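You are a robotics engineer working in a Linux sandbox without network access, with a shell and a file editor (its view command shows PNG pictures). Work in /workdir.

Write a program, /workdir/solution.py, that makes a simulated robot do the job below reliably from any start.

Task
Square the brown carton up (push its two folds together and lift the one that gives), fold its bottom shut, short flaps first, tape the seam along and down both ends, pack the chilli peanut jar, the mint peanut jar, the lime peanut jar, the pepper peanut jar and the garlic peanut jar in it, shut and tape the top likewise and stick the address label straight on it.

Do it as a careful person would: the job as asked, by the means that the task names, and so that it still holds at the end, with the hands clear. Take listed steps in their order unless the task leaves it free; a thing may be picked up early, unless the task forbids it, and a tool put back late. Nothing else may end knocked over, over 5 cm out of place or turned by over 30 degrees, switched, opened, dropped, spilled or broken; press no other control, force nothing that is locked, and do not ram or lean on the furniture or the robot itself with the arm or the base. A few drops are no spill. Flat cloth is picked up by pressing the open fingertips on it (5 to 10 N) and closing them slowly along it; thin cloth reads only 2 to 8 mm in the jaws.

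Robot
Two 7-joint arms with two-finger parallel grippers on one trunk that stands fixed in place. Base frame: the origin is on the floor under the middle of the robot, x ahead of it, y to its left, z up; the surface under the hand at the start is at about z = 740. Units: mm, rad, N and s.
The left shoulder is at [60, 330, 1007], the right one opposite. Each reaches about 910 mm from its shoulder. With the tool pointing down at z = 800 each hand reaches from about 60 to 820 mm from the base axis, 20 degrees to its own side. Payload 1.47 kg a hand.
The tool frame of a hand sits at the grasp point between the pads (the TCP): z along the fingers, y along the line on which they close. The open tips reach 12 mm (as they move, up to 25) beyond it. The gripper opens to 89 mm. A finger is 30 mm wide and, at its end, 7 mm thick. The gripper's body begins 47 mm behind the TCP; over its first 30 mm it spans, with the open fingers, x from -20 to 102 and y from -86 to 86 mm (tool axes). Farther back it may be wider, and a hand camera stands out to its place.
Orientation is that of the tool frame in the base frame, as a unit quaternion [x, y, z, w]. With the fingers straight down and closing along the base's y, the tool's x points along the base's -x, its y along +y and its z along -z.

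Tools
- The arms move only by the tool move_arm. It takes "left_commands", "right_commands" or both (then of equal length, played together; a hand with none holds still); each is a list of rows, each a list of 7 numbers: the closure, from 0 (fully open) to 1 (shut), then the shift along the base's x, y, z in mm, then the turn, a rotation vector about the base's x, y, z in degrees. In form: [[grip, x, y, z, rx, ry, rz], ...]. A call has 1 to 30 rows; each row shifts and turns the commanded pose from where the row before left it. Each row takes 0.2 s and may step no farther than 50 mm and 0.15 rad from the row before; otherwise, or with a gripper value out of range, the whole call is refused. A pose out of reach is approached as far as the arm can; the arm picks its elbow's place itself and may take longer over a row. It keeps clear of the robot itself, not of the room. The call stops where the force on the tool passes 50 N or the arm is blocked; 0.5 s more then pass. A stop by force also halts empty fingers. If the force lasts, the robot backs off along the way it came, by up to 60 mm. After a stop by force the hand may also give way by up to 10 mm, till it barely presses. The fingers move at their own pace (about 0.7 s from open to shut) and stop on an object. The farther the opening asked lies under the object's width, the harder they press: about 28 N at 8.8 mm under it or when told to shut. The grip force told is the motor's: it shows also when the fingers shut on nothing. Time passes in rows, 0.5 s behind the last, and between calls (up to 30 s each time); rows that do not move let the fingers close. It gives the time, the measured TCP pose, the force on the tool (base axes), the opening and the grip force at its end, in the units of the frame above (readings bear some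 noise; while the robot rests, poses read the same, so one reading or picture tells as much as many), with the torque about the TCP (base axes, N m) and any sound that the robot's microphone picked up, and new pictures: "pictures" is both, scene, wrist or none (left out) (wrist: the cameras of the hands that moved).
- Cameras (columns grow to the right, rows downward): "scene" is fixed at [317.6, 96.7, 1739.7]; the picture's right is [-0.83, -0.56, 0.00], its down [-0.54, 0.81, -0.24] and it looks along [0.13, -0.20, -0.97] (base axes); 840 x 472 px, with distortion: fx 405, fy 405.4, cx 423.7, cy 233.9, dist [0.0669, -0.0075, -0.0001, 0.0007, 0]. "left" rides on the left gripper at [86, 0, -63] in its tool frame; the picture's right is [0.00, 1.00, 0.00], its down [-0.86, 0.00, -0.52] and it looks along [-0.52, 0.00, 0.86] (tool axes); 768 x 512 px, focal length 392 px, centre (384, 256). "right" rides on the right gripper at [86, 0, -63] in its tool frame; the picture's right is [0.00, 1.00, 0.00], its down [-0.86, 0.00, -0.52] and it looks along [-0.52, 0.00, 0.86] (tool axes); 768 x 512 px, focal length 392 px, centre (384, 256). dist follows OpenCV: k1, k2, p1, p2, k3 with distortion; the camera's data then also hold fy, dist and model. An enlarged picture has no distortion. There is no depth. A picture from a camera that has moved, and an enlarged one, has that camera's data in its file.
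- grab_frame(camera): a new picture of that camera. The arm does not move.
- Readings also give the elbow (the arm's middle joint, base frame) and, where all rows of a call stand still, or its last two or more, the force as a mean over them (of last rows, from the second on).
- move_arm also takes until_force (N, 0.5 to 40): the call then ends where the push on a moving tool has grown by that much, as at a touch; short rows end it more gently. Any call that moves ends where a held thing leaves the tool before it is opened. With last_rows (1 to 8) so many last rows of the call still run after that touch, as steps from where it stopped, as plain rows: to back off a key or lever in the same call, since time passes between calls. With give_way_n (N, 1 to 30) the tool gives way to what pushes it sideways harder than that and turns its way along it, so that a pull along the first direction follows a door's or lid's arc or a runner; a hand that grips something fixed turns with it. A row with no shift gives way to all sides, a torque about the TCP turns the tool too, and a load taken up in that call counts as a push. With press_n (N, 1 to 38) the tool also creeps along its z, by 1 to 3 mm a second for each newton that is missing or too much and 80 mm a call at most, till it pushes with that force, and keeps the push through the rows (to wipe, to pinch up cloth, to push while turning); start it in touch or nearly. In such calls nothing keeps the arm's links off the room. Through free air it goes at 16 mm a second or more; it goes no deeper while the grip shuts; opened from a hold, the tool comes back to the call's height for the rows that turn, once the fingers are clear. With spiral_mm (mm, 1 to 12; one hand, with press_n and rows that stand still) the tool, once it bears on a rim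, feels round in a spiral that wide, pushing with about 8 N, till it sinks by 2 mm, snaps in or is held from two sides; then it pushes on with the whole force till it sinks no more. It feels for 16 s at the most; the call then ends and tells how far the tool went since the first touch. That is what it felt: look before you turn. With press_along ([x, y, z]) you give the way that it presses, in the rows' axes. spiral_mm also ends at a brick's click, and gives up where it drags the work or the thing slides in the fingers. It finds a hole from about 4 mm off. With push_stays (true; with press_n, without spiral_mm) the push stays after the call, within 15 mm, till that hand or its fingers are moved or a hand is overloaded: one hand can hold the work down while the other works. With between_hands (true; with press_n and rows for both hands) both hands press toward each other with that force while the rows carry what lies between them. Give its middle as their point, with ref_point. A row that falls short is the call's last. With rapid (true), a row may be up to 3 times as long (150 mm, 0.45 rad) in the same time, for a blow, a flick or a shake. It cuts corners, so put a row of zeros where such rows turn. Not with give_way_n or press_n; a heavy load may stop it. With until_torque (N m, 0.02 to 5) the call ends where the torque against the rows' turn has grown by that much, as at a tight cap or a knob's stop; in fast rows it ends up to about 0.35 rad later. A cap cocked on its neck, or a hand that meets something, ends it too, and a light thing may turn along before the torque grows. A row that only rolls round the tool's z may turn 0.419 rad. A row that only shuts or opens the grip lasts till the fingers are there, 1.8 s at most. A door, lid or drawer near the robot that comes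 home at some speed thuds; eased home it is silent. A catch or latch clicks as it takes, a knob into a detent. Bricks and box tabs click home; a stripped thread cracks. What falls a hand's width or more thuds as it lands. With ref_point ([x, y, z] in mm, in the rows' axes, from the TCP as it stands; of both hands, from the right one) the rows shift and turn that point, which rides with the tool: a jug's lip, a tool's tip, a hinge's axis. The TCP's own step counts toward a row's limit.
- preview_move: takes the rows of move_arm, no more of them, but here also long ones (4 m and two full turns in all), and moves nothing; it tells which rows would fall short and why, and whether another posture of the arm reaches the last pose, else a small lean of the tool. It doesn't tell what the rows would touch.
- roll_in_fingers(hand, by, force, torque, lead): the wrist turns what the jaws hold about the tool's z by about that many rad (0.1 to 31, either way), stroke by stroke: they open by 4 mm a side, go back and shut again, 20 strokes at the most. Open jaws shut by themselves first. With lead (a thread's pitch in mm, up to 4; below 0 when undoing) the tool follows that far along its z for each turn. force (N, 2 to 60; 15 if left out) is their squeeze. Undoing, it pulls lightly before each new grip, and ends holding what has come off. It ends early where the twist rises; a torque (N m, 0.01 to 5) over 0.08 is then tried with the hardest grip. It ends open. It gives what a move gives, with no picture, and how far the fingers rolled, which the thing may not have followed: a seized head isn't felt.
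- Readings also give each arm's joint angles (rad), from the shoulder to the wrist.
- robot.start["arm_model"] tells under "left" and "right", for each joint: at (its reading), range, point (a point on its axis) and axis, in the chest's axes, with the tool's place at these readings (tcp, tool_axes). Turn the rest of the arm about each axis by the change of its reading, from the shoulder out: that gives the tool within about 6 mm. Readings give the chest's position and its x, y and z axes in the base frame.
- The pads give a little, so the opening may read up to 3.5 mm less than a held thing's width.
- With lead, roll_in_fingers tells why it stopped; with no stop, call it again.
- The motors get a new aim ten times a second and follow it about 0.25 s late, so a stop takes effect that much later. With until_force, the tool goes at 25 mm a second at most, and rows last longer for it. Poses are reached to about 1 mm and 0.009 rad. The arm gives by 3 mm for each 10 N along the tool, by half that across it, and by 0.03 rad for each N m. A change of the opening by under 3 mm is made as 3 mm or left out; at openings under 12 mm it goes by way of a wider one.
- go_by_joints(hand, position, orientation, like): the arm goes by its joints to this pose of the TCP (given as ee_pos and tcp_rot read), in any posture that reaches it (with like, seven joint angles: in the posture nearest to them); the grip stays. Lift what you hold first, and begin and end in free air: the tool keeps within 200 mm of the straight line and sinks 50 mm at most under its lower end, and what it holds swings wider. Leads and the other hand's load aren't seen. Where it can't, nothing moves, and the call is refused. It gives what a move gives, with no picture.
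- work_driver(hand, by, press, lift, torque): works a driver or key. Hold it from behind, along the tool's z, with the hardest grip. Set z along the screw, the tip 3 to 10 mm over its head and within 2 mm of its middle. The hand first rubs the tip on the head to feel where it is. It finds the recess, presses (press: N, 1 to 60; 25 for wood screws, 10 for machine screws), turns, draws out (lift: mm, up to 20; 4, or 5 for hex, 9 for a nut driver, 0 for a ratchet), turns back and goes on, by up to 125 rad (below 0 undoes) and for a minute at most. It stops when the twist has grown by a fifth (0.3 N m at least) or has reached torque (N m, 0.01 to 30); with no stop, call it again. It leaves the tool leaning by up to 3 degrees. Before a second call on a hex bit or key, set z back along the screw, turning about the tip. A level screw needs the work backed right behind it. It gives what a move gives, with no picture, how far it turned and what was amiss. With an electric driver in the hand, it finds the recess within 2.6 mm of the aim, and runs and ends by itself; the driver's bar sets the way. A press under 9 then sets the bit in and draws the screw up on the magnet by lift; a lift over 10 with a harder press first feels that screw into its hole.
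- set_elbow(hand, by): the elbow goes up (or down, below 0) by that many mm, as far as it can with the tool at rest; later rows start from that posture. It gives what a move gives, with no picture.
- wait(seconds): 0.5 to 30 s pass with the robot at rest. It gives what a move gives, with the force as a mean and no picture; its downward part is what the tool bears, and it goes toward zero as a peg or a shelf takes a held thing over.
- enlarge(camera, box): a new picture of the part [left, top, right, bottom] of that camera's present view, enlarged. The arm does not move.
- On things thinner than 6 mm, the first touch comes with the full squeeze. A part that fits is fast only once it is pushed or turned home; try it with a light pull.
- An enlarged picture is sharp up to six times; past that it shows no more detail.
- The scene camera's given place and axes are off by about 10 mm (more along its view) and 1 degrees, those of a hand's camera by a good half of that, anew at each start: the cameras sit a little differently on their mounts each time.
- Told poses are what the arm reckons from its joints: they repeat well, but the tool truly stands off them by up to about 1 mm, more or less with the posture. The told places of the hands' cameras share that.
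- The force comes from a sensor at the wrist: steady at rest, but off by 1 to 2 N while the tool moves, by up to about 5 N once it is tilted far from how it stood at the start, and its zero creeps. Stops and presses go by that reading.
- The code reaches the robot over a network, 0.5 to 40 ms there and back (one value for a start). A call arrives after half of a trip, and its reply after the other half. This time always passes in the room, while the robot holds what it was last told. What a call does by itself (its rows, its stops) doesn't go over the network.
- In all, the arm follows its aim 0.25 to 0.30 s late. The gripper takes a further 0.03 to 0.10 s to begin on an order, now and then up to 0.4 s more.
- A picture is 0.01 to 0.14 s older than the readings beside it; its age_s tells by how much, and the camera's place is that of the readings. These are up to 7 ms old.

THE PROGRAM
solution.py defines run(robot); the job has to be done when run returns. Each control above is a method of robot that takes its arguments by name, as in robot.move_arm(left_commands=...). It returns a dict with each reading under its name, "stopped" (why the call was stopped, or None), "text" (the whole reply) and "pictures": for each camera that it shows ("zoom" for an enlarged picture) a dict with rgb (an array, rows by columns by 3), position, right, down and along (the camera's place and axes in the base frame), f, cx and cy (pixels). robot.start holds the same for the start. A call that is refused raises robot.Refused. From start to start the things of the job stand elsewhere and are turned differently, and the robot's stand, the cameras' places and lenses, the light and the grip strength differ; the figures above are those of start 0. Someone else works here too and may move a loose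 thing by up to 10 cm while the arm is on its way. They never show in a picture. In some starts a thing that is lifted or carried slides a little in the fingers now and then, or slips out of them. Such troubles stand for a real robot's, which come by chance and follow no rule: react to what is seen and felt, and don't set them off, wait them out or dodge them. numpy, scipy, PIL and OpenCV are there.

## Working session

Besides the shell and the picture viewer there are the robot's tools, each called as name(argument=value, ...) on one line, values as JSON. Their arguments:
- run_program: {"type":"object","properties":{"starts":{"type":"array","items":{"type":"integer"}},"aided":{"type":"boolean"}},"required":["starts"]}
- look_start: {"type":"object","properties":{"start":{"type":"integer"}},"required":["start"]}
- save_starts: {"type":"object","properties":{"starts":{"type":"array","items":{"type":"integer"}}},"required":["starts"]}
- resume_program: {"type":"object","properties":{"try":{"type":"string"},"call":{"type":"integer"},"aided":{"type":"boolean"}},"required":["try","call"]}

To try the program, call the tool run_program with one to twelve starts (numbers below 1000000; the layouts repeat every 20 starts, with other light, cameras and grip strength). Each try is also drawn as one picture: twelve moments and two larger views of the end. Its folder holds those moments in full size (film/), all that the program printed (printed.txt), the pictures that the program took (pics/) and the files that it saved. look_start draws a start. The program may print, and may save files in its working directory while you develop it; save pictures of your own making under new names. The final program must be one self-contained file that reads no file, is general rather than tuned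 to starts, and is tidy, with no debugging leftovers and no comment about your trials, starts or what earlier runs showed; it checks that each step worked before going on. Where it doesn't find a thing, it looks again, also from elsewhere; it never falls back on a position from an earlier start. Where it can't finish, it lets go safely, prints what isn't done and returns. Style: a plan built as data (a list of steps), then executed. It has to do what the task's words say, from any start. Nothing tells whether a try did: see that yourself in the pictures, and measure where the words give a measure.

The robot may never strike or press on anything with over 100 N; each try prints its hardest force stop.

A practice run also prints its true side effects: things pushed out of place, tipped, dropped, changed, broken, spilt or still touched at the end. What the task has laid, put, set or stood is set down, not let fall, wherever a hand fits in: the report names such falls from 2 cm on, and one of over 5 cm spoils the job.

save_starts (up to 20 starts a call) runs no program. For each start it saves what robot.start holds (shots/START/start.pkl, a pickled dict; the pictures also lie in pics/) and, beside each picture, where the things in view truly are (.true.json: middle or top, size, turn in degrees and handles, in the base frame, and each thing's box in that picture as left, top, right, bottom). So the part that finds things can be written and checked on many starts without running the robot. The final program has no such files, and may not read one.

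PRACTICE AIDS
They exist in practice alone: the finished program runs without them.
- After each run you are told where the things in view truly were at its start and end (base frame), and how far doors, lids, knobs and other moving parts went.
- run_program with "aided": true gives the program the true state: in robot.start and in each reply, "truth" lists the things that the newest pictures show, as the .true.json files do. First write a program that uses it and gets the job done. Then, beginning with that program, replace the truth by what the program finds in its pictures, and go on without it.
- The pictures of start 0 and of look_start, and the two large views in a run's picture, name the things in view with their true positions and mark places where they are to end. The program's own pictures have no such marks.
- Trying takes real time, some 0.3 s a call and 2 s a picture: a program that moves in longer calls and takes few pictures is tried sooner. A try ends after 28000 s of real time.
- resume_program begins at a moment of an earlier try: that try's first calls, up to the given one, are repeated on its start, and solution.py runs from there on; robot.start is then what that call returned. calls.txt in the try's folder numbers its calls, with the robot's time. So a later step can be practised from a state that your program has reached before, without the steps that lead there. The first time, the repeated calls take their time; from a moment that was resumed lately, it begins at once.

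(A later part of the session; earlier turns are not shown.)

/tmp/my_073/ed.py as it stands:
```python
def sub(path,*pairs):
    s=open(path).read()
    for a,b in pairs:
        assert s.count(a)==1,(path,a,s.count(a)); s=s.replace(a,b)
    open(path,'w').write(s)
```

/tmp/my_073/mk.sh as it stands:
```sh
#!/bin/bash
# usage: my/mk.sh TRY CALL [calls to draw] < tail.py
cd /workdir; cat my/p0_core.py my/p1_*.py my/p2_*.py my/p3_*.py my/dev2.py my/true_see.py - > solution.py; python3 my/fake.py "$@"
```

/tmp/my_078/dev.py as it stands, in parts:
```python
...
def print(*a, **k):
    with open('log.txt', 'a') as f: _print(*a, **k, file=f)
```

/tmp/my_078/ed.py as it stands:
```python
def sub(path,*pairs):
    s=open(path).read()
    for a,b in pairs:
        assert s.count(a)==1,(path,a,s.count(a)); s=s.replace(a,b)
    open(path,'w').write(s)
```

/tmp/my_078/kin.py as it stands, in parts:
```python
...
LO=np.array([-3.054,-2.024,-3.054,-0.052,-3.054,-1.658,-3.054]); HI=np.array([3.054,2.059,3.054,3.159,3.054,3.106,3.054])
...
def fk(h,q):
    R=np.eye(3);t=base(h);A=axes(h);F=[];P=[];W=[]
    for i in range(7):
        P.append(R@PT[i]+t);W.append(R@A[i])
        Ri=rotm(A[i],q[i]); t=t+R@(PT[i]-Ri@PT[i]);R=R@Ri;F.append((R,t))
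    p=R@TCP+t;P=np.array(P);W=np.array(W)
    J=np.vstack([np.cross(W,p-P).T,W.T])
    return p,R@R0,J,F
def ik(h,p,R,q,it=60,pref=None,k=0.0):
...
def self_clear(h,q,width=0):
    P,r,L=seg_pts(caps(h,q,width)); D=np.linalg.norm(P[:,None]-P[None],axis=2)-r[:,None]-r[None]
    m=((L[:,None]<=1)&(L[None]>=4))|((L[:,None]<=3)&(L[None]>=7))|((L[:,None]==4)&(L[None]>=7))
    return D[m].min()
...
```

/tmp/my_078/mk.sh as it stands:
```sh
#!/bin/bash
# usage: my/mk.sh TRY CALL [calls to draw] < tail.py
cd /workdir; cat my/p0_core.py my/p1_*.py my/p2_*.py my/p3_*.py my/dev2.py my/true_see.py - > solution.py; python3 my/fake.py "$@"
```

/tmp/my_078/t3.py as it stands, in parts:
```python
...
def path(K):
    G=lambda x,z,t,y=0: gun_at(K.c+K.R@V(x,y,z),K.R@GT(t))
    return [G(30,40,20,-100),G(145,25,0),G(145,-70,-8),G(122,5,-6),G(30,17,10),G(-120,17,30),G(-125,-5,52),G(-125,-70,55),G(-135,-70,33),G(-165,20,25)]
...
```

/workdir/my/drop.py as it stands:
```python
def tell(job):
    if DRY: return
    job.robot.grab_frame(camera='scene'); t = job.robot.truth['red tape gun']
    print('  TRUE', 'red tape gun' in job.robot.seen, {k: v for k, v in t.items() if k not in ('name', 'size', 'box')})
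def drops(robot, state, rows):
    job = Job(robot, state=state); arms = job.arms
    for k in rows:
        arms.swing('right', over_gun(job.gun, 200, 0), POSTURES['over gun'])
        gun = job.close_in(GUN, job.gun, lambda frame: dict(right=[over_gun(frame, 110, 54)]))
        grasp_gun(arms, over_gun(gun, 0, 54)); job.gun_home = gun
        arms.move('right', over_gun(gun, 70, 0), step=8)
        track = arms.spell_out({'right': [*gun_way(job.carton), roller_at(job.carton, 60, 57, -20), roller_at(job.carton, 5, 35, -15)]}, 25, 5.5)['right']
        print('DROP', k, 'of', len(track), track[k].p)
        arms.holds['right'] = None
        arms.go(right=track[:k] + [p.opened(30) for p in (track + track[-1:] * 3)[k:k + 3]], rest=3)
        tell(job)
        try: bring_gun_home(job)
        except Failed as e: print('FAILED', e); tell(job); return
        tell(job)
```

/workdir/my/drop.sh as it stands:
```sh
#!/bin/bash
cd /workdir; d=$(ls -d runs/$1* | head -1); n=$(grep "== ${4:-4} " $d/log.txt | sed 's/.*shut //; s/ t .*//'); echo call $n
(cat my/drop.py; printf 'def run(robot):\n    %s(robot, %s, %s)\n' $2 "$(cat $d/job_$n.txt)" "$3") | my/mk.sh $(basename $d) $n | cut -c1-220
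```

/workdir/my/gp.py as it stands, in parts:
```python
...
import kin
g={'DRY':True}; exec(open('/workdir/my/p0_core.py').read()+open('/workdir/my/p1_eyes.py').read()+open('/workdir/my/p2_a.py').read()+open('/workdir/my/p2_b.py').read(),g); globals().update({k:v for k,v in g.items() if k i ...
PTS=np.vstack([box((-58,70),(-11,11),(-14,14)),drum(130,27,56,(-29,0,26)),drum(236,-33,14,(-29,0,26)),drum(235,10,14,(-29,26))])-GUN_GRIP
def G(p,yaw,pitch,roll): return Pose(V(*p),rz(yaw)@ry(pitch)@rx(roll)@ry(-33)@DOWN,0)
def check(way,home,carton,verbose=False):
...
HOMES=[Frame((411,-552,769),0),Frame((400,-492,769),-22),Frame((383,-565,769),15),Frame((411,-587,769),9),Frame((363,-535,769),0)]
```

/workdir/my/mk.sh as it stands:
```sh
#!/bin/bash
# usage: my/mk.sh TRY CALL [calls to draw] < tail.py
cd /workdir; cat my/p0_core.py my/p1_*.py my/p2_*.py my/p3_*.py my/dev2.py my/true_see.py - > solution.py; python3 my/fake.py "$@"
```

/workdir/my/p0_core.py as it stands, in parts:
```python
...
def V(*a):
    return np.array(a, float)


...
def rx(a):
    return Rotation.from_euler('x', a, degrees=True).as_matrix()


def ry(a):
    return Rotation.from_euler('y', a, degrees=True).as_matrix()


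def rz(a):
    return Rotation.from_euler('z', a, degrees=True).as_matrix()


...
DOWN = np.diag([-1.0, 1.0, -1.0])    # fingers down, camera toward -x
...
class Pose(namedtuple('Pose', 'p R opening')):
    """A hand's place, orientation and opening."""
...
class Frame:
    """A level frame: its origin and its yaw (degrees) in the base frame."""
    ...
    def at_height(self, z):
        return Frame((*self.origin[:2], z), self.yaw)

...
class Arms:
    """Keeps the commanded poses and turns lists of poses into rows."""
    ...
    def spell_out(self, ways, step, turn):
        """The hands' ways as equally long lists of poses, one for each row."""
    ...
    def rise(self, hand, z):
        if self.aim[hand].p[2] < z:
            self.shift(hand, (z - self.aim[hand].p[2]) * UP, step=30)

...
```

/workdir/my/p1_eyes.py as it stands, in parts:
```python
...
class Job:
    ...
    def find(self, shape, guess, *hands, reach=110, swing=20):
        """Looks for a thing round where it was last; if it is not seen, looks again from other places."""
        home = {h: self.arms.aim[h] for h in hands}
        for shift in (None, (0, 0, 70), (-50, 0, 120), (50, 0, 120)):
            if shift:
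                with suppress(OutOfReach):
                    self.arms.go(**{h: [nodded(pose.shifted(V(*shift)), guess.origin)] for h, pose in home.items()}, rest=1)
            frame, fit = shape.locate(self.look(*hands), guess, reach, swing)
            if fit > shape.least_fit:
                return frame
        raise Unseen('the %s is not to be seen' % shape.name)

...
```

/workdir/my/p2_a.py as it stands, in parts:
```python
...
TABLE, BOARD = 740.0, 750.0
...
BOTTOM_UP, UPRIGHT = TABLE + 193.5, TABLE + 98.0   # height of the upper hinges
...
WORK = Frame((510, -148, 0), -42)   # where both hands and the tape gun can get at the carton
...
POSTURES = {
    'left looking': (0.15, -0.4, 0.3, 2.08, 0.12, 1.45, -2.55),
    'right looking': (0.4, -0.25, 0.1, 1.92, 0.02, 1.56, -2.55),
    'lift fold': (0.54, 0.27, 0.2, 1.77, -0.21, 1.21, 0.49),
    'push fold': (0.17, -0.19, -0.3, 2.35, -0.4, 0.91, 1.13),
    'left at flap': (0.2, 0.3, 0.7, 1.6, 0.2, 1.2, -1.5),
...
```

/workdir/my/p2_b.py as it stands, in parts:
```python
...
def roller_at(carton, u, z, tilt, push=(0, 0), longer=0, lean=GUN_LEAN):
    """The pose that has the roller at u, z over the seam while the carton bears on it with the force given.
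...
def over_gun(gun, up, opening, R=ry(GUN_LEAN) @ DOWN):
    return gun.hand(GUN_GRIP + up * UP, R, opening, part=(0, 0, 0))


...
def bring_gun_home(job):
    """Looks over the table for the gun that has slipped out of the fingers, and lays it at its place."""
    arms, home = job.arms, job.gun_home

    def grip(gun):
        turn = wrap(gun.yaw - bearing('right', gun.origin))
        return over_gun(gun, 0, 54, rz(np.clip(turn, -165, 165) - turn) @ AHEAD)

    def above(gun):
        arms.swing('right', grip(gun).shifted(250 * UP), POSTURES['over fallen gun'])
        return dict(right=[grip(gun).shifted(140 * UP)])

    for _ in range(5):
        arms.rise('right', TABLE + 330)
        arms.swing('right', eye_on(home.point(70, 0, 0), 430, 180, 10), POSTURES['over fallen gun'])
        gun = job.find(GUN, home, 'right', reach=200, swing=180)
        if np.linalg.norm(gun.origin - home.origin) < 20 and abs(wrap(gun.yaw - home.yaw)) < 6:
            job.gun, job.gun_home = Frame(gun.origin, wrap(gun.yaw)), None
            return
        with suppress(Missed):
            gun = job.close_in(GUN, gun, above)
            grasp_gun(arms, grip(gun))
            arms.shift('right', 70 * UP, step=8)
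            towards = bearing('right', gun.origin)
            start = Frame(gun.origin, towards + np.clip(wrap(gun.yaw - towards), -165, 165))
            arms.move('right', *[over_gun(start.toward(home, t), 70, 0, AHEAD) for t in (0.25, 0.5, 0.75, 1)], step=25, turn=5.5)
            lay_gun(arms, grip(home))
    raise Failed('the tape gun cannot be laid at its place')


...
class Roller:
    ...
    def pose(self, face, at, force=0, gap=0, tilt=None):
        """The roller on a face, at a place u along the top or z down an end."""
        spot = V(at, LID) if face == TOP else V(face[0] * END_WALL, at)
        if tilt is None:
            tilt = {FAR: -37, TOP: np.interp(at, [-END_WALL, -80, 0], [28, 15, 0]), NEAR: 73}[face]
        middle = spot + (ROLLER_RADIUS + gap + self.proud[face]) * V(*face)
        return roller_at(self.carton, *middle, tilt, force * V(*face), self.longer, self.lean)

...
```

```bash
cd /workdir; cat >> my/gp.py <<'E'
from scipy.optimize import least_squares
def angles_for(pose,posture):
    def miss(a):
        p,R,_,_=fk('right',a); return np.r_[(p-pose.p)/300,Rot.from_matrix(R@pose.R.T).as_rotvec(),(a-posture)*np.array((0.002,0.002,0.03,0.002,0.002,0.002,0.002))]
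    return least_squares(miss,posture,bounds=(LO,HI)).x
def follow(q,poses,start):
    class A: aim={'right':start}
    Q=[q]
    for p in Arms.spell_out(A,{'right':poses},25,5.5)['right']: Q.append(ik('right',p.p,p.R,Q[-1])[0])
    return np.array(Q)
def trial(posture,way,c=WORK.at_height(BOTTOM_UP)):
    for h in HOMES+[Frame((388,-513,769),-11),Frame((385,-533,769),-6)]:
        top=over_gun(h,200,0); q=angles_for(top,np.array(posture))
        A=follow(q,[over_gun(h,0,0),over_gun(h,70,0),*way(c)],top)
        B=follow(A[-1],[roller_at(c,0,20,0),roller_at(c,140,-50,-37),roller_at(c,130,20,-30),roller_at(c,-110,17,28),roller_at(c,-135,-50,73),roller_at(c,-135,-50,40),roller_at(c,-170,50,25),roller_at(c,0,60,0)],way(c)[-1])
        C=follow(B[-1],[*way(c)[::-1],over_gun(h,70,0),over_gun(h,0,0),over_gun(h,240,0)],roller_at(c,0,60,0))
        Q=np.vstack([A,B,C]); f=lambda q:' '.join('%5.2f'%x for x in q)
        print('%4.0f step %.2f lim %.2f self %3.0f'%(h.yaw,np.abs(np.diff(Q,axis=0)).max(),np.minimum(Q-LO,HI-Q).min(),min(self_clear('right',q,0) for q in Q[::2])),'|',f(q),'|',f(A[-1]),'|',f(C[-1]))
E
python3 - <<'E'
exec(open('/workdir/my/gp.py').read())
for P in [(0.9,0.5,-1.5,2.55,1.4,0.7,1.7),(1.2,0.8,-1.8,2.55,1.5,1.0,1.7),(0.6,0.4,-1.2,2.5,1.3,0.6,1.7)]:
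    print(P); trial(P,gun_way)
E
```

```text
(0.9, 0.5, -1.5, 2.55, 1.4, 0.7, 1.7)
   0 step 2.58 lim 0.00 self  46 |  1.06  1.06 -2.03  2.44  1.49  1.40  1.60 |  0.31  0.65 -1.05  1.27  1.61  1.76 -1.14 |  1.08 -0.36 -1.54  1.89  3.04 -0.75 -0.49
 -22 step 1.41 lim 0.00 self  47 |  1.36  1.30 -2.08  2.61  1.48  1.25  2.13 |  0.38  0.76 -1.25  1.28  1.77  1.87 -1.13 |  0.36 -0.23 -0.67  2.10  2.87 -0.66  0.21
  15 step 4.75 lim 0.00 self  50 |  0.91  1.05 -2.06  2.41  1.43  1.64  1.28 |  0.34  0.69 -1.12  1.27  1.66  1.80 -1.14 | -2.08  0.50  1.60  1.87  3.04 -0.87 -0.80
   9 step 1.19 lim 0.00 self  83 |  0.93  0.88 -1.97  2.33  1.40  1.41  1.41 |  0.24  0.59 -0.90  1.27  1.51  1.69 -1.14 |  2.33  0.27 -3.05  2.35  0.67  0.79  1.85
   0 step 1.28 lim 0.00 self  83 |  1.04  1.29 -2.15  2.58  1.51  1.65  1.54 |  0.41  0.82 -1.36  1.28  1.86  1.94 -1.11 |  2.27  0.57 -2.95  2.59  0.69  0.76  2.02
 -11 step 2.51 lim 0.00 self -42 |  1.21  1.29 -2.11  2.59  1.52  1.43  1.84 |  0.40  0.78 -1.30  1.28  1.81  1.90 -1.12 |  2.23  0.58 -2.78  2.61  0.69  0.64  2.31
  -6 step 1.45 lim 0.00 self  46 |  1.12  1.24 -2.11  2.55  1.52  1.49  1.69 |  0.39  0.76 -1.26  1.28  1.77  1.88 -1.13 |  0.68 -0.32 -1.16  2.03  3.05 -0.71 -0.38
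(1.2, 0.8, -1.8, 2.55, 1.5, 1.0, 1.7)
   0 step 0.61 lim 0.30 self  42 |  1.07  1.05 -2.03  2.44  1.48  1.40  1.60 |  0.31  0.65 -1.04  1.27  1.61  1.76 -1.14 |  1.17  0.91 -2.13  2.38  1.32  1.31  1.68
 -22 step 1.39 lim 0.01 self  55 |  1.36  1.30 -2.08  2.61  1.48  1.25  2.13 |  0.38  0.75 -1.25  1.28  1.76  1.87 -1.13 |  0.38 -0.24 -0.69  2.10  2.85 -0.66  0.22
  15 step 0.61 lim 0.30 self  42 |  0.92  1.05 -2.06  2.41  1.43  1.63  1.28 |  0.33  0.68 -1.11  1.27  1.65  1.79 -1.14 |  1.04  0.89 -2.16  2.35  1.28  1.54  1.36
   9 step 0.70 lim 0.29 self  47 |  0.93  0.88 -1.97  2.33  1.40  1.40  1.41 |  0.24  0.59 -0.89  1.27  1.51  1.69 -1.14 |  1.97  0.30 -2.72  2.34  0.78  0.86  1.77
   0 step 2.38 lim 0.00 self -42 |  1.05  1.29 -2.15  2.58  1.51  1.64  1.54 |  0.41  0.82 -1.35  1.28  1.85  1.93 -1.12 |  1.77  0.68 -2.56  2.56  0.98  0.98  1.81
 -11 step 1.24 lim 0.00 self  83 |  1.22  1.29 -2.11  2.59  1.52  1.43  1.84 |  0.39  0.78 -1.29  1.28  1.80  1.89 -1.12 |  2.23  0.58 -2.78  2.61  0.69  0.64  2.31
  -6 step 1.40 lim 0.00 self  56 |  1.12  1.24 -2.11  2.55  1.52  1.48  1.70 |  0.38  0.76 -1.25  1.28  1.76  1.87 -1.13 |  0.68 -0.32 -1.16  2.03  3.05 -0.70 -0.38
(0.6, 0.4, -1.2, 2.5, 1.3, 0.6, 1.7)
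   0 step 4.57 lim 0.00 self  48 |  1.06  1.06 -2.03  2.44  1.49  1.41  1.60 |  0.31  0.66 -1.06  1.27  1.62  1.77 -1.14 | -2.06  0.35  1.60  1.89  3.05 -0.75 -0.50
 -22 step 4.57 lim 0.00 self  48 |  1.35  1.31 -2.08  2.61  1.48  1.26  2.13 |  0.39  0.76 -1.26  1.28  1.77  1.87 -1.13 | -2.74  0.24  2.44  2.10  2.84 -0.66  0.24
  15 step 4.52 lim 0.00 self  47 |  0.91  1.06 -2.06  2.41  1.43  1.65  1.28 |  0.34  0.69 -1.13  1.27  1.67  1.80 -1.14 | -2.08  0.49  1.59  1.87  3.05 -0.87 -0.81
   9 step 4.68 lim 0.01 self  83 |  0.93  0.89 -1.97  2.33  1.41  1.41  1.41 |  0.24  0.59 -0.90  1.27  1.52  1.69 -1.14 | -2.66  0.64  2.06  2.38 -0.26  0.66  2.53
   0 step 1.25 lim 0.00 self  83 |  1.04  1.30 -2.15  2.58  1.51  1.65  1.54 |  0.41  0.83 -1.37  1.28  1.87  1.94 -1.11 |  2.27  0.57 -2.95  2.59  0.69  0.76  2.02
 -11 step 4.14 lim 0.00 self -42 |  1.21  1.30 -2.11  2.59  1.52  1.44  1.84 |  0.40  0.79 -1.31  1.28  1.81  1.90 -1.12 | -2.62  0.29  2.19  2.08  3.01 -0.67 -0.20
  -6 step 1.24 lim 0.00 self  83 |  1.11  1.25 -2.11  2.55  1.52  1.49  1.69 |  0.39  0.77 -1.27  1.28  1.78  1.88 -1.13 |  2.26  0.52 -2.88  2.57  0.68  0.67  2.17
```

```bash
cd /workdir; cat >> my/gp.py <<'E'
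def trial2(posture,way,c=WORK.at_height(BOTTOM_UP),up=200):
    for h in HOMES+[Frame((388,-513,769),-11),Frame((385,-533,769),-6)]:
        top=over_gun(h,up,0); q=angles_for(top,np.array(posture))
        A0=follow(q,[over_gun(h,0,0)],top)
        A=follow(A0[-1],[over_gun(h,70,0),*way(c)],over_gun(h,0,0))
        B=follow(A[-1],[roller_at(c,0,20,0),roller_at(c,140,-50,-37),roller_at(c,130,20,-30),roller_at(c,-110,17,28),roller_at(c,-135,-50,73),roller_at(c,-135,-50,40),roller_at(c,-170,50,25),roller_at(c,0,60,0)],way(c)[-1])
        C=follow(B[-1],[*way(c)[::-1],over_gun(h,70,0),over_gun(h,0,0)],roller_at(c,0,60,0))
        D=follow(C[-1],[over_gun(h,110,0)],over_gun(h,0,0)); E=follow(D[-1],[over_gun(h,240,0)],over_gun(h,110,0))
        Q=np.vstack([A0,A,B,C,D]); f=lambda q:' '.join('%5.2f'%x for x in q)
        print('%4.0f'%h.yaw,*['%.1f'%np.abs(np.diff(X,axis=0)).max() for X in (A0,A,B,C,D,E)],'lim %.2f self %3.0f'%(np.minimum(Q-LO,HI-Q).min(),min(self_clear('right',q,0) for q in Q[::2])),'|',f(A0[-1]),'|',f(A[-1]),'|',f(C[-1]))
def old_way(c): return [Pose(V(470,-540,1020),ry(-33)@DOWN,0),Pose(V(500, -450, 1130), rz(90) @ ry(11) @ rx(-30) @ ry(-37) @ DOWN, 0), roller_at(c, 150, 60, -30)]
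E
python3 - <<'E'
exec(open('/workdir/my/gp.py').read())
print('old'); trial2(POSTURES['over gun'],old_way)
print('new'); trial2(POSTURES['over gun'],gun_way)
for P in [(1.2,0.8,-1.9,2.55,1.4,1.2,1.7),(1.2,0.8,-2.4,2.55,1.4,1.2,1.7),(-1.2,0.5,1.2,2.55,-1.4,1.2,2.7)]:
    print(P); trial2(P,gun_way)
E
```

```text
old
   0 0.2 0.2 0.2 0.2 0.3 0.2 lim 0.31 self  39 | -0.07  0.27 -0.43  2.45  1.82  0.37  0.94 |  0.15  0.54 -0.73  1.28  1.42  1.62 -1.13 |  0.17  0.32 -0.68  2.46  1.83  0.44  0.97
 -22 1.4 1.0 0.2 0.9 1.4 0.1 lim 0.00 self  16 |  1.98 -0.38 -2.35  2.80  0.42 -0.56  2.62 | -0.15  0.46 -0.25  1.29  1.20  1.47 -1.10 |  0.13  0.25 -0.47  2.45  2.63  0.12  0.62
  15 0.1 0.2 0.2 0.2 0.1 0.1 lim 0.34 self  24 | -0.31  0.22 -0.33  2.50  1.52  0.50  0.86 | -0.02  0.48 -0.44  1.28  1.28  1.53 -1.11 | -0.17  0.23 -0.47  2.50  1.53  0.53  0.86
   9 0.1 0.1 0.2 0.2 0.1 0.1 lim 0.34 self  24 | -0.37  0.29 -0.25  2.40  1.55  0.45  0.95 | -0.01  0.48 -0.46  1.28  1.29  1.53 -1.12 | -0.24  0.31 -0.39  2.40  1.57  0.49  0.95
   0 0.4 0.4 0.3 0.4 0.4 0.1 lim 0.30 self  42 |  0.47  0.24 -1.00  2.62  1.89  0.48  0.88 |  0.21  0.57 -0.84  1.27  1.48  1.67 -1.14 |  1.21 -0.72 -1.75  2.72  0.97 -0.39  1.37
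 -11 0.5 0.4 0.2 0.4 0.5 0.2 lim 0.31 self  55 |  1.54 -0.51 -2.03  2.79  0.44 -0.48  2.21 |  2.01 -0.95 -1.66  1.36  0.01  1.04 -0.58 |  1.49 -0.60 -1.93  2.77  0.64 -0.52  2.01
  -6 0.4 0.4 1.4 0.6 0.5 0.2 lim 0.01 self  47 |  0.71  0.45 -1.18  2.58  1.99  0.58  1.06 |  0.27  0.61 -0.96  1.27  1.55  1.72 -1.14 |  1.33 -0.83 -1.77  2.66  1.02 -0.56  1.41
new
   0 0.2 0.2 0.1 0.2 0.2 0.2 lim 0.36 self  10 | -0.07  0.27 -0.43  2.45  1.82  0.37  0.94 | -0.34  0.45  0.03  1.29  1.08  1.40 -1.07 | -0.05  0.28 -0.45  2.45  1.82  0.38  0.94
 -22 1.4 1.0 0.1 0.8 1.0 0.1 lim 0.00 self  74 |  1.98 -0.38 -2.35  2.80  0.42 -0.56  2.62 |  2.04 -1.29 -1.32  1.34 -0.53  1.13 -0.30 |  1.97 -0.39 -2.33  2.80  0.43 -0.56  2.61
  15 0.1 0.1 0.1 0.1 0.1 0.1 lim 0.31 self  11 | -0.31  0.22 -0.33  2.50  1.52  0.50  0.86 | -0.44  0.45  0.17  1.30  1.02  1.36 -1.05 | -0.22  0.23 -0.42  2.50  1.53  0.52  0.86
   9 0.1 0.1 0.1 0.1 0.1 0.1 lim 0.29 self  11 | -0.37  0.29 -0.25  2.40  1.55  0.45  0.95 | -0.49  0.46  0.24  1.30  1.00  1.34 -1.05 | -0.28  0.30 -0.35  2.40  1.56  0.48  0.95
   0 0.4 0.4 0.2 0.4 0.5 0.1 lim 0.35 self  22 |  0.47  0.24 -1.00  2.62  1.89  0.48  0.88 | -0.04  0.48 -0.41  1.28  1.27  1.52 -1.11 |  1.20 -0.83 -1.71  2.68  1.12 -0.47  1.18
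 -11 0.5 0.4 0.2 0.3 0.5 0.2 lim 0.33 self  83 |  1.54 -0.51 -2.03  2.79  0.44 -0.48  2.21 |  2.03 -1.23 -1.38  1.35 -0.44  1.10 -0.35 |  1.50 -0.58 -1.95  2.77  0.60 -0.51  2.05
  -6 0.4 0.4 0.2 0.5 0.5 0.2 lim 0.34 self  26 |  0.71  0.45 -1.18  2.58  1.99  0.58  1.06 |  0.01  0.49 -0.49  1.28  1.30  1.54 -1.12 |  1.90 -0.29 -2.39  2.44  2.27  0.06  0.42
(1.2, 0.8, -1.9, 2.55, 1.4, 1.2, 1.7)
   0 0.1 0.1 1.2 0.2 0.2 0.1 lim 0.00 self  83 |  0.84  1.08 -1.41  2.53  2.02  1.18  1.27 |  0.30  0.64 -1.03  1.27  1.60  1.75 -1.14 |  2.48 -0.26 -2.97  2.43  1.82  0.23  0.87
 -22 0.1 0.1 3.8 0.8 0.9 0.3 lim 0.00 self  47 |  1.25  1.33 -1.39  2.68  2.20  1.04  1.88 |  0.38  0.75 -1.25  1.28  1.76  1.87 -1.13 | -0.51  0.23  0.08  2.41  3.00  0.07  0.09
  15 0.1 0.1 0.7 0.2 0.1 0.1 lim 0.30 self  43 |  0.72  1.08 -1.45  2.53  1.89  1.39  0.97 |  0.33  0.67 -1.09  1.27  1.64  1.78 -1.14 |  0.69  0.91 -1.40  2.52  1.83  1.25  0.94
   9 0.1 0.1 0.4 0.2 0.1 0.1 lim 0.30 self  42 |  0.61  0.92 -1.34  2.42  1.86  1.17  1.05 |  0.23  0.58 -0.87  1.27  1.50  1.68 -1.14 |  0.63  0.97 -1.36  2.42  1.88  1.22  1.06
   0 0.1 0.1 3.8 0.8 0.1 0.1 lim 0.00 self  48 |  0.98  1.30 -1.48  2.71  2.11  1.41  1.29 |  0.41  0.81 -1.34  1.28  1.85  1.92 -1.12 | -1.73  0.52  1.03  2.36  2.94 -0.09 -0.65
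 -11 0.1 0.1 1.3 0.3 0.3 0.2 lim 0.00 self  83 |  1.13  1.31 -1.44  2.69  2.18  1.21  1.58 |  0.39  0.77 -1.28  1.28  1.79  1.89 -1.12 |  2.56 -0.20 -2.98  2.48  2.36  0.14  0.56
  -6 0.1 0.1 1.4 4.1 0.3 0.1 lim 0.00 self -41 |  1.00  1.25 -1.45  2.66  2.13  1.26  1.42 |  0.38  0.75 -1.24  1.28  1.76  1.87 -1.13 | -1.17  0.27  0.69  2.46  2.23  0.08  0.49
(1.2, 0.8, -2.4, 2.55, 1.4, 1.2, 1.7)
   0 0.4 0.3 0.2 0.4 0.7 0.2 lim 0.32 self  57 |  1.83 -0.39 -2.30  2.38  1.90  0.02  0.66 |  2.01 -0.98 -1.63  1.36 -0.04  1.05 -0.56 |  1.78 -0.42 -2.25  2.37  1.94 -0.01  0.61
 -22 1.0 0.2 0.2 0.3 0.4 0.1 lim 0.33 self  27 |  0.99  0.61 -1.22  2.58  2.20  0.45  1.39 |  0.01  0.49 -0.50  1.28  1.31  1.55 -1.12 |  0.94  0.55 -1.18  2.57  2.22  0.40  1.33
  15 0.1 0.2 0.2 0.1 0.1 0.1 lim 0.31 self  55 |  1.59 -0.33 -2.20  2.53  1.27  0.20  0.96 |  2.01 -0.96 -1.65  1.36  0.00  1.04 -0.58 |  1.67 -0.30 -2.28  2.52  1.31  0.24  0.93
   9 0.1 0.1 0.2 0.2 0.1 0.1 lim 0.30 self  50 |  1.68 -0.42 -2.26  2.43  1.23  0.11  1.08 |  2.02 -0.89 -1.73  1.36  0.11  1.05 -0.64 |  1.86 -0.36 -2.44  2.41  1.35  0.19  1.01
   0 0.4 0.8 0.2 0.4 0.5 0.1 lim 0.35 self  22 |  1.60 -0.29 -2.13  2.53  2.02  0.08  0.52 | -0.05  0.48 -0.40  1.28  1.26  1.52 -1.11 |  1.20 -0.84 -1.71  2.68  1.13 -0.48  1.17
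 -11 0.6 0.8 0.9 0.6 0.2 0.2 lim 0.00 self  47 |  2.13 -0.25 -2.59  2.44  2.55  0.07  0.29 |  2.40 -1.08 -0.94  0.52  2.22 -1.60 -2.71 |  1.79 -0.34 -2.35  2.39  2.98  0.02 -0.30
  -6 0.4 0.8 0.9 0.7 0.1 0.1 lim 0.00 self  53 |  1.89 -0.29 -2.39  2.44  2.28  0.06  0.41 |  2.40 -1.10 -0.95  0.52  2.22 -1.60 -2.78 |  1.61 -0.45 -2.24  2.33  2.97 -0.05 -0.49
(-1.2, 0.5, 1.2, 2.55, -1.4, 1.2, 2.7)
   0 0.1 0.1 0.2 0.2 0.2 0.1 lim 0.01 self  12 | -2.35 -0.88  1.80  2.51  1.96  1.01  1.19 | -2.72 -0.87  1.71  1.28  1.93  1.98 -1.10 | -0.69  0.26  0.20  2.43  1.82  0.22  0.86
 -22 0.1 0.1 0.2 0.9 1.0 0.2 lim 0.00 self  12 | -1.93 -1.17  1.76  2.66  2.17  0.91  1.78 | -2.74 -0.80  1.81  1.28  1.83  1.92 -1.12 |  0.34  0.27 -0.65  2.47  2.53  0.15  0.77
  15 0.1 0.1 0.2 0.1 0.1 0.1 lim 0.00 self  11 | -2.45 -0.91  1.74  2.52  1.83  1.24  0.93 | -2.75 -0.78  1.85  1.28  1.80  1.89 -1.12 | -0.81  0.21  0.18  2.51  1.46  0.41  0.87
   9 0.1 0.1 0.2 0.1 0.1 0.1 lim 0.00 self  12 | -2.65 -0.67  1.96  2.41  1.76  0.93  1.00 | -2.75 -0.78  1.85  1.28  1.80  1.89 -1.12 | -0.81  0.29  0.20  2.40  1.48  0.34  0.96
   0 0.1 0.1 0.2 0.2 0.2 0.1 lim 0.00 self  10 | -2.18 -1.19  1.66  2.70  2.07  1.32  1.25 | -2.74 -0.79  1.84  1.28  1.81  1.90 -1.12 | -0.69  0.14  0.16  2.59  1.91  0.28  0.75
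 -11 0.1 0.1 0.2 0.3 0.3 0.2 lim 0.00 self  12 | -2.04 -1.17  1.71  2.68  2.15  1.10  1.52 | -2.74 -0.79  1.83  1.28  1.82  1.90 -1.12 | -0.62  0.20  0.20  2.48  2.37  0.14  0.55
  -6 0.1 0.1 0.2 0.2 0.2 0.1 lim 0.00 self  11 | -2.16 -1.11  1.70  2.65  2.09  1.15  1.36 | -2.72 -0.87  1.72  1.28  1.93  1.98 -1.10 | -0.69  0.20  0.21  2.50  2.09  0.19  0.70
```

```bash
cd /workdir; grep -n "def self_clear" -A12 my/kin.py | cut -c1-200; python3 - <<'E'
exec(open('/workdir/my/gp.py').read())
def mk(*st): return lambda c:[G((x,y,740+z if z<150 else c.origin[2]+z),*a) for x,y,z,*a in st]+[roller_at(c,150,60,-30)]
for st in [((500,-555,100,35,0,0),(520,-550,110,100,0,0),(540,-470,180,110,15,-35)),
           ((500,-555,100,35,0,0),(500,-550,110,90,0,0),(500,-460,190,90,11,-30)),
           ((520,-555,100,35,0,0),(560,-545,110,80,0,-20),(560,-450,190,90,11,-40)),
           ((500,-555,100,35,0,0),(500,-550,120,100,5,-35),(540,-450,190,110,20,-55))]:
    w=mk(*st); print(st)
    for z in (BOTTOM_UP,UPRIGHT):
        c=WORK.at_height(z); check([over_gun(HOMES[0],70,0),*w(c)],HOMES[0],c)
    trial2(POSTURES['over gun'],w,WORK.at_height(UPRIGHT))
E
```

```text
72:def self_clear(h,q,width=0):
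73-    P,r,L=seg_pts(caps(h,q,width)); D=np.linalg.norm(P[:,None]-P[None],axis=2)-r[:,None]-r[None]
74-    m=((L[:,None]<=1)&(L[None]>=4))|((L[:,None]<=3)&(L[None]>=7))|((L[:,None]==4)&(L[None]>=7))
75-    return D[m].min()
76-def pair_clear(ql,qr,wl=0,wr=0):
77-    P,r,L=seg_pts(caps('left',ql,wl)); Q,s,M=seg_pts(caps('right',qr,wr))
78-    D=np.linalg.norm(P[:,None]-Q[None],axis=2)-r[:,None]-s[None]; i=np.unravel_index(D.argmin(),D.shape)
79-    return round(D.min()),int(L[i[0]]),int(M[i[1]])
80-def view(items,boxes,s=0.45):
81-    """three orthographic views; items: list of capsule lists"""
82-    ims=[]
83-    for eu,ev,ou,ov,W,H in (((0,-1,0),(-1,0,0),600,950,1400,1100),((0,-1,0),(0,0,-1),600,1600,1400,900),((1,0,0),(0,0,-1),150,1600,1150,900)):
84-        eu=np.array(eu);ev=np.array(ev);im=np.full((int(1100*s),int(W*s),3),255,np.uint8); dep=np.cross(eu,ev)
((500, -555, 100, 35, 0, 0), (520, -550, 110, 100, 0, 0), (540, -470, 180, 110, 15, -35))
50 err 0 carton 5 low 49 limit 0.62 elbow 1.29 self 83 | high rows 27 [-0.29  0.45 -0.05  1.29  1.12  1.42 -1.08]
46 err 0 carton 21 low 49 limit 0.62 elbow 1.48 self 83 | high rows 23 [-0.3   0.48 -0.02  1.48  1.15  1.3  -1.27]
   0 0.2 0.2 0.2 0.5 0.1 0.1 lim 0.00 self  46 | -0.07  0.27 -0.43  2.45  1.82  0.37  0.94 | -0.21  0.49 -0.13  1.47  1.20  1.34 -1.29 |  1.66 -0.57 -2.27  2.18  2.95 -0.14 -0.60
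 -22 1.4 1.0 0.3 1.0 1.0 0.1 lim 0.00 self  74 |  1.98 -0.38 -2.35  2.80  0.42 -0.56  2.62 |  1.97 -1.44 -1.39  1.52 -0.63  1.01 -0.35 |  1.98 -0.38 -2.34  2.80  0.42 -0.56  2.62
  15 0.1 0.1 0.2 0.5 0.1 0.1 lim 0.00 self  46 | -0.31  0.22 -0.33  2.50  1.52  0.50  0.86 | -0.32  0.48  0.01  1.48  1.14  1.30 -1.27 |  1.46 -0.72 -2.16  2.13  2.96 -0.31 -1.01
   9 0.1 0.1 0.3 0.5 0.1 0.1 lim 0.00 self  46 | -0.37  0.29 -0.25  2.40  1.55  0.45  0.95 | -0.37  0.48  0.08  1.48  1.11  1.28 -1.26 |  1.58 -0.73 -2.25  2.02  2.98 -0.30 -0.91
   0 0.4 0.4 0.3 0.5 0.1 0.1 lim 0.00 self  46 |  0.47  0.24 -1.00  2.62  1.89  0.48  0.88 |  0.11  0.55 -0.59  1.46  1.39  1.49 -1.32 |  1.41 -0.52 -2.11  2.36  2.96 -0.09 -0.67
 -11 0.5 0.4 0.4 0.3 0.4 0.1 lim 0.22 self  26 |  1.54 -0.51 -2.03  2.79  0.44 -0.48  2.21 |  1.96 -1.37 -1.45  1.53 -0.53  0.97 -0.40 |  0.83  0.47 -1.21  2.60  2.09  0.51  1.12
  -6 0.4 0.4 0.3 0.5 0.1 0.1 lim 0.00 self  46 |  0.71  0.45 -1.18  2.58  1.99  0.58  1.06 |  0.16  0.57 -0.67  1.46  1.43  1.53 -1.33 |  1.61 -0.45 -2.24  2.33  2.97 -0.05 -0.49
((500, -555, 100, 35, 0, 0), (500, -550, 110, 90, 0, 0), (500, -460, 190, 90, 11, -30))
52 err 0 carton 8 low 49 limit 0.62 elbow 1.29 self 83 | high rows 31 [-0.17  0.46 -0.22  1.29  1.19  1.47 -1.1 ]
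48 err 0 carton 23 low 49 limit 0.62 elbow 1.47 self 83 | high rows 27 [-0.17  0.49 -0.19  1.47  1.22  1.36 -1.29]
   0 0.2 0.2 0.2 0.3 0.1 0.1 lim 0.00 self  47 | -0.07  0.27 -0.43  2.45  1.82  0.37  0.94 | -0.08  0.50 -0.32  1.47  1.27  1.40 -1.30 |  1.66 -0.56 -2.23  2.20  2.74 -0.14 -0.36
 -22 1.4 1.0 0.3 0.9 1.0 0.1 lim 0.00 self  74 |  1.98 -0.38 -2.35  2.80  0.42 -0.56  2.62 |  1.97 -1.44 -1.40  1.52 -0.62  1.00 -0.35 |  1.98 -0.38 -2.34  2.80  0.42 -0.56  2.62
  15 0.1 0.1 0.2 0.4 0.1 0.1 lim 0.00 self  46 | -0.31  0.22 -0.33  2.50  1.52  0.50  0.86 | -0.19  0.49 -0.16  1.47  1.21  1.35 -1.29 |  1.39 -0.78 -2.00  2.17  2.56 -0.33 -0.59
   9 0.1 0.1 0.2 0.3 0.1 0.1 lim 0.00 self  46 | -0.37  0.29 -0.25  2.40  1.55  0.45  0.95 | -0.24  0.49 -0.09  1.47  1.18  1.33 -1.28 |  1.52 -0.78 -2.09  2.06  2.55 -0.32 -0.47
   0 0.4 0.4 1.3 4.5 0.3 0.1 lim 0.00 self  59 |  0.47  0.24 -1.00  2.62  1.89  0.48  0.88 |  0.32  0.67 -0.95  1.46  1.58  1.66 -1.33 | -1.65  0.40  0.74  2.77 -0.70 -0.33  2.85
 -11 0.5 0.4 0.4 0.3 0.4 0.1 lim 0.22 self  26 |  1.54 -0.51 -2.03  2.79  0.44 -0.48  2.21 |  1.96 -1.36 -1.46  1.53 -0.51  0.96 -0.41 |  0.83  0.47 -1.20  2.60  2.09  0.51  1.12
  -6 0.4 0.4 0.3 0.3 0.5 0.2 lim 0.26 self  -5 |  0.71  0.45 -1.18  2.58  1.99  0.58  1.06 |  1.99 -0.93 -1.82  1.55  0.17  0.89 -0.81 |  0.55  0.34 -1.02  2.56  1.99  0.47  0.98
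((520, -555, 100, 35, 0, 0), (560, -545, 110, 80, 0, -20), (560, -450, 190, 90, 11, -40))
49 err 0 carton 22 low 44 limit 0.62 elbow 1.29 self 83 | high rows 29 [-0.22  0.45 -0.15  1.29  1.16  1.44 -1.09]
46 err 0 carton 44 low 44 limit 0.62 elbow 1.47 self 83 | high rows 25 [-0.24  0.49 -0.1   1.47  1.18  1.33 -1.28]
   0 0.2 0.2 0.2 0.5 0.1 0.1 lim 0.00 self  45 | -0.07  0.27 -0.43  2.45  1.82  0.37  0.94 | -0.14  0.49 -0.23  1.47  1.23  1.37 -1.29 |  1.38 -2.00 -1.40  2.34  1.09 -1.47  0.45
 -22 1.4 1.0 0.2 0.9 1.0 0.1 lim 0.00 self  72 |  1.98 -0.38 -2.35  2.80  0.42 -0.56  2.62 |  1.98 -1.47 -1.37  1.52 -0.67  1.02 -0.33 |  1.97 -0.39 -2.32  2.80  0.44 -0.57  2.60
  15 0.1 0.1 0.2 0.3 0.1 0.1 lim 0.00 self  46 | -0.31  0.22 -0.33  2.50  1.52  0.50  0.86 | -0.26  0.48 -0.07  1.48  1.17  1.32 -1.28 |  1.27 -2.00 -1.38  2.30  1.31 -1.42  0.08
   9 0.1 0.1 0.2 0.3 0.0 0.1 lim 0.00 self  45 | -0.37  0.29 -0.25  2.40  1.55  0.45  0.95 | -0.31  0.48 -0.01  1.48  1.15  1.30 -1.27 |  1.37 -2.01 -1.34  2.18  1.24 -1.43  0.13
   0 0.4 0.4 0.2 0.3 0.1 0.1 lim 0.00 self  46 |  0.47  0.24 -1.00  2.62  1.89  0.48  0.88 |  0.22  0.60 -0.77  1.46  1.48  1.57 -1.33 |  1.22 -2.00 -1.47  2.53  1.11 -1.47  0.50
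 -11 0.5 0.4 0.4 0.4 0.4 0.1 lim 0.23 self  26 |  1.54 -0.51 -2.03  2.79  0.44 -0.48  2.21 |  1.96 -1.40 -1.43  1.53 -0.57  0.98 -0.38 |  0.85  0.49 -1.22  2.60  2.09  0.53  1.14
  -6 0.4 0.4 1.1 3.1 0.2 0.1 lim 0.00 self  74 |  0.71  0.45 -1.18  2.58  1.99  0.58  1.06 |  0.30  0.65 -0.91  1.46  1.56  1.63 -1.33 | -0.69  0.20  0.21  2.50  2.09  0.19  0.70
((500, -555, 100, 35, 0, 0), (500, -550, 120, 100, 5, -35), (540, -450, 190, 110, 20, -55))
49 err 0 carton 0 low 32 limit 0.62 elbow 1.29 self 83 | high rows 23 [-0.26  0.45 -0.09  1.29  1.13  1.43 -1.08]
45 err 0 carton 24 low 32 limit 0.62 elbow 1.48 self 83 | high rows 19 [-0.27  0.48 -0.06  1.48  1.17  1.32 -1.28]
   0 0.2 0.2 0.2 0.5 0.3 0.1 lim 0.00 self  72 | -0.07  0.27 -0.43  2.45  1.82  0.37  0.94 | -0.18  0.49 -0.18  1.47  1.22  1.35 -1.29 |  1.90 -0.36 -2.37  2.40  1.87  0.05  0.71
 -22 1.4 1.0 0.2 0.9 1.0 0.1 lim 0.00 self  72 |  1.98 -0.38 -2.35  2.80  0.42 -0.56  2.62 |  1.98 -1.46 -1.38  1.52 -0.66  1.02 -0.34 |  1.97 -0.39 -2.32  2.80  0.44 -0.57  2.60
  15 0.1 0.1 0.2 0.2 0.1 0.1 lim 0.00 self  62 | -0.31  0.22 -0.33  2.50  1.52  0.50  0.86 | -0.29  0.48 -0.03  1.48  1.16  1.31 -1.27 |  1.23 -1.26 -1.64  2.32  1.66 -0.74  0.16
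   9 0.1 0.1 0.3 0.3 0.0 0.1 lim 0.00 self  55 | -0.37  0.29 -0.25  2.40  1.55  0.45  0.95 | -0.33  0.48  0.03  1.48  1.13  1.29 -1.27 |  1.34 -1.88 -1.41  2.20  1.30 -1.31  0.18
   0 0.4 0.4 0.3 0.3 0.1 0.1 lim 0.00 self  49 |  0.47  0.24 -1.00  2.62  1.89  0.48  0.88 |  0.16  0.57 -0.67  1.46  1.43  1.53 -1.33 |  1.22 -2.02 -1.46  2.53  1.10 -1.49  0.49
 -11 0.5 0.4 0.4 0.3 0.4 0.1 lim 0.23 self  25 |  1.54 -0.51 -2.03  2.79  0.44 -0.48  2.21 |  1.96 -1.40 -1.43  1.53 -0.56  0.98 -0.38 |  0.83  0.47 -1.21  2.60  2.09  0.51  1.13
  -6 0.4 0.4 0.2 0.2 0.1 0.1 lim 0.02 self  66 |  0.71  0.45 -1.18  2.58  1.99  0.58  1.06 |  0.22  0.60 -0.77  1.46  1.48  1.57 -1.33 |  1.29 -1.57 -1.58  2.54  1.13 -1.17  0.88
```

```bash
cd /workdir; my/drop.sh 079_start16 drops "[8,20,26,31,36,42]" | grep -v "link 8"
```

```text
call 90
call 22: right stretched 0.45 row 7 [ 548. -551. 1070.]; right UNREACHABLE -8.61 row 7 [ 548. -551. 1070.] q[-0.7  0.9  0.5  0.5  0.   2.3  0.8]; right jump -0.79 row 7
dry ok 73 calls 128 s {'left': array([ 0.3,  0.2,  0.5,  1.9, -0.2,  0.8, -1.3]), 'right': array([-0.4, -0.2, -0.1,  2. ,  0.2,  1.1, -0.6])}
```

resume_program(try="079_start16", call=90, aided=true)

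```text
start 16: the program ran to its end; ended at 262 s after 41 calls; force stops 0; side effects: carton back bottom is still touched; carton front bottom is still touched; picture: runs/081_start16/film.png
truly, at the start (base frame, mm): brown carton middle [475.0, -125.0, 742.0], turned -90.0 degrees; chilli peanut jar middle [373.0, 166.0, 788.0], turned -99.0 degrees; brown carton inside top [430.0, -125.0, 838.0], turned -90.0 degrees; mint peanut jar middle [419.0, 74.0, 788.0], turned -90.0 degrees; lime peanut jar middle [465.0, 166.0, 788.0], turned -81.0 degrees; pepper peanut jar middle [511.0, 74.0, 788.0], turned -99.0 degrees; garlic peanut jar middle [557.0, 166.0, 788.0], turned -90.0 degrees; address label middle [669.0, 85.0, 815.0], turned -90.0 degrees; brown carton left bottom flap middle [380.0, -105.0, 749.0], turned to 0.0 degrees (shut 90.0, open 0.0); brown carton front bottom flap middle [376.0, -125.0, 742.0], turned to 0.0 degrees (shut 90.0, open 0.0); brown carton left wall middle [475.0, -105.0, 749.0], turned to 2.0 degrees (shut 90.0, open 0.0); jar board middle [465.0, 120.0, 745.0], turned -90.0 degrees; brown carton left top flap middle [570.0, -105.0, 749.0], turned to 0.0 degrees (shut 90.0, open 0.0); brown carton front top flap middle [574.0, -125.0, 742.0], turned to 0.0 degrees (shut 90.0, open 0.0); brown carton back bottom flap middle [376.0, -315.0, 752.0], turned to 0.0 degrees (shut 90.0, open 0.0); brown carton back wall middle [475.0, -315.0, 752.0], turned to 178.0 degrees (shut 90.0, open 0.0)
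truly, at the end (base frame, mm): brown carton middle [581.0, -79.0, 886.0], turned 136.0 degrees; chilli peanut jar middle [373.0, 166.0, 788.0], turned -99.0 degrees; brown carton inside top [514.0, -149.0, 931.0], turned 136.0 degrees; mint peanut jar middle [419.0, 74.0, 788.0], turned -90.0 degrees; lime peanut jar middle [465.0, 166.0, 788.0], turned -81.0 degrees; pepper peanut jar middle [511.0, 74.0, 788.0], turned -99.0 degrees; garlic peanut jar middle [557.0, 166.0, 788.0], turned -90.0 degrees; address label middle [669.0, 85.0, 815.0], turned -90.0 degrees; brown carton right bottom flap middle [461.0, -100.0, 933.0], turned to 90.0 degrees (shut 90.0, open 0.0); brown carton back bottom flap middle [475.0, -179.0, 937.0], turned to 90.2 degrees (shut 90.0, open 0.0); brown carton right wall middle [428.0, -65.0, 886.0], turned to 88.0 degrees (shut 90.0, open 0.0); brown carton front bottom flap middle [548.0, -114.0, 937.0], turned to 90.2 degrees (shut 90.0, open 0.0); brown carton back wall middle [442.0, -214.0, 886.0], turned to 92.0 degrees (shut 90.0, open 0.0); brown carton left bottom flap middle [562.0, -193.0, 933.0], turned to 90.0 degrees (shut 90.0, open 0.0); brown carton right top flap middle [428.0, -65.0, 792.0], turned to 0.5 degrees (shut 90.0, open 0.0); brown carton left wall middle [595.0, -228.0, 886.0], turned to 88.0 degrees (shut 90.0, open 0.0)
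truly, parts that move: brown carton left bottom flap turns from 90 (shut) to 0 (open) degrees: 0 at the start, 0 to 90 on the way, 90 at the end; brown carton front bottom flap turns from 90 (shut) to 0 (open) degrees: 0 at the start, 0 to 90.2 on the way, 90.2 at the end; brown carton left wall turns from 90 (shut) to 0 (open) degrees: 2 at the start, 2 to 88 on the way, 88 at the end; brown carton left top flap turns from 90 (shut) to 0 (open) degrees: 0 at the start, 0 to 0 on the way, 0 at the end; brown carton front top flap turns from 90 (shut) to 0 (open) degrees: 0 at the start, 0 to 0 on the way, 0 at the end; brown carton back bottom flap turns from 90 (shut) to 0 (open) degrees: 0 at the start, 0 to 90.2 on the way, 90.2 at the end; brown carton back wall turns from 90 (shut) to 0 (open) degrees: 178 at the start, 92 to 178 on the way, 92 at the end; brown carton right bottom flap turns from 90 (shut) to 0 (open) degrees: 90 at the start, 90 to 90 on the way, 90 at the end
```

```bash
cd /workdir; cut -c1-200 runs/081_start16/log.txt
```

```text
[4] see tape gun [ 410.1 -552.6  769. ] -0.3 fit 0.95 moved 1 err [-0.9 -0.6  0. ] -0.3 0.7s
DROP 8 of 53 [ 514.7 -558.8  841.2]
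  TRUE True {'centre': [545.0, -527.0, 769.0], 'yaw': 39.0, 'tilt': 0, 'foot_top_z': [740.0, 798.0], 'handles': [[484.0, -600.0, 769.0]]}
[13] see tape gun [ 482.2 -598.4  769. ] 39.0 fit 0.91 moved 85 err [-0.4  2.4  0. ] 0.0 12.7s
[17] see tape gun [ 483.6 -599.3  769. ] 38.9 fit 0.68 moved 2 err [0.1 0.8 0. ] -0.1 0.6s
[23] gun down r p[ 454.9 -553.3  771.2] F[-0.6 -0.6  0.3] w21.8
[28] see tape gun [ 409.  -550.5  769. ] -0.6 fit 0.94 moved 2 err [-1.   1.5  0. ] -0.6 12.3s
  TRUE False {'centre': [504.0, -535.0, 769.0], 'yaw': 0.0, 'tilt': 0, 'foot_top_z': [740.0, 798.0], 'handles': [[410.0, -552.0, 769.0]]}
[33] see tape gun [ 408.6 -552.7  769. ] -0.5 fit 0.95 moved 2 err [-1.4 -0.7  0. ] -0.5 0.6s
DROP 20 of 53 [ 542.9 -551.8  848.2]
  TRUE True {'centre': [528.0, -500.0, 769.0], 'yaw': 106.0, 'tilt': 0, 'foot_top_z': [740.0, 798.0], 'handles': [[570.0, -585.0, 769.0]]}
   [40 move_arm] right hand out of reach, approached as far as the arm can: row 8 (row 8: the arm is stretched; short by 19.0 mm and 0.0 rad)
FAILED a pose is out of reach
  TRUE True {'centre': [528.0, -500.0, 769.0], 'yaw': 106.0, 'tilt': 0, 'foot_top_z': [740.0, 798.0], 'handles': [[570.0, -585.0, 769.0]]}
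```

```bash
cd /workdir; python3 - <<'E'
import sys; sys.path.insert(0,'my')
from ed import sub
sub('my/p2_b.py',("""        arms.rise('right', TABLE + 330)
""","""        with suppress(OutOfReach):
            arms.rise('right', TABLE + 300)
"""))
E
my/drop.sh 079_start16 drops "[20,26,31,36,42]" | grep -v "link 8"
```

```text
call 90
call 10: right stretched 0.64 row 6 [ 548. -551. 1040.]
dry ok 61 calls 109 s {'left': array([ 0.3,  0.2,  0.5,  1.9, -0.2,  0.8, -1.3]), 'right': array([-0.4, -0.2, -0.1,  2. ,  0.2,  1.1, -0.6])}
```

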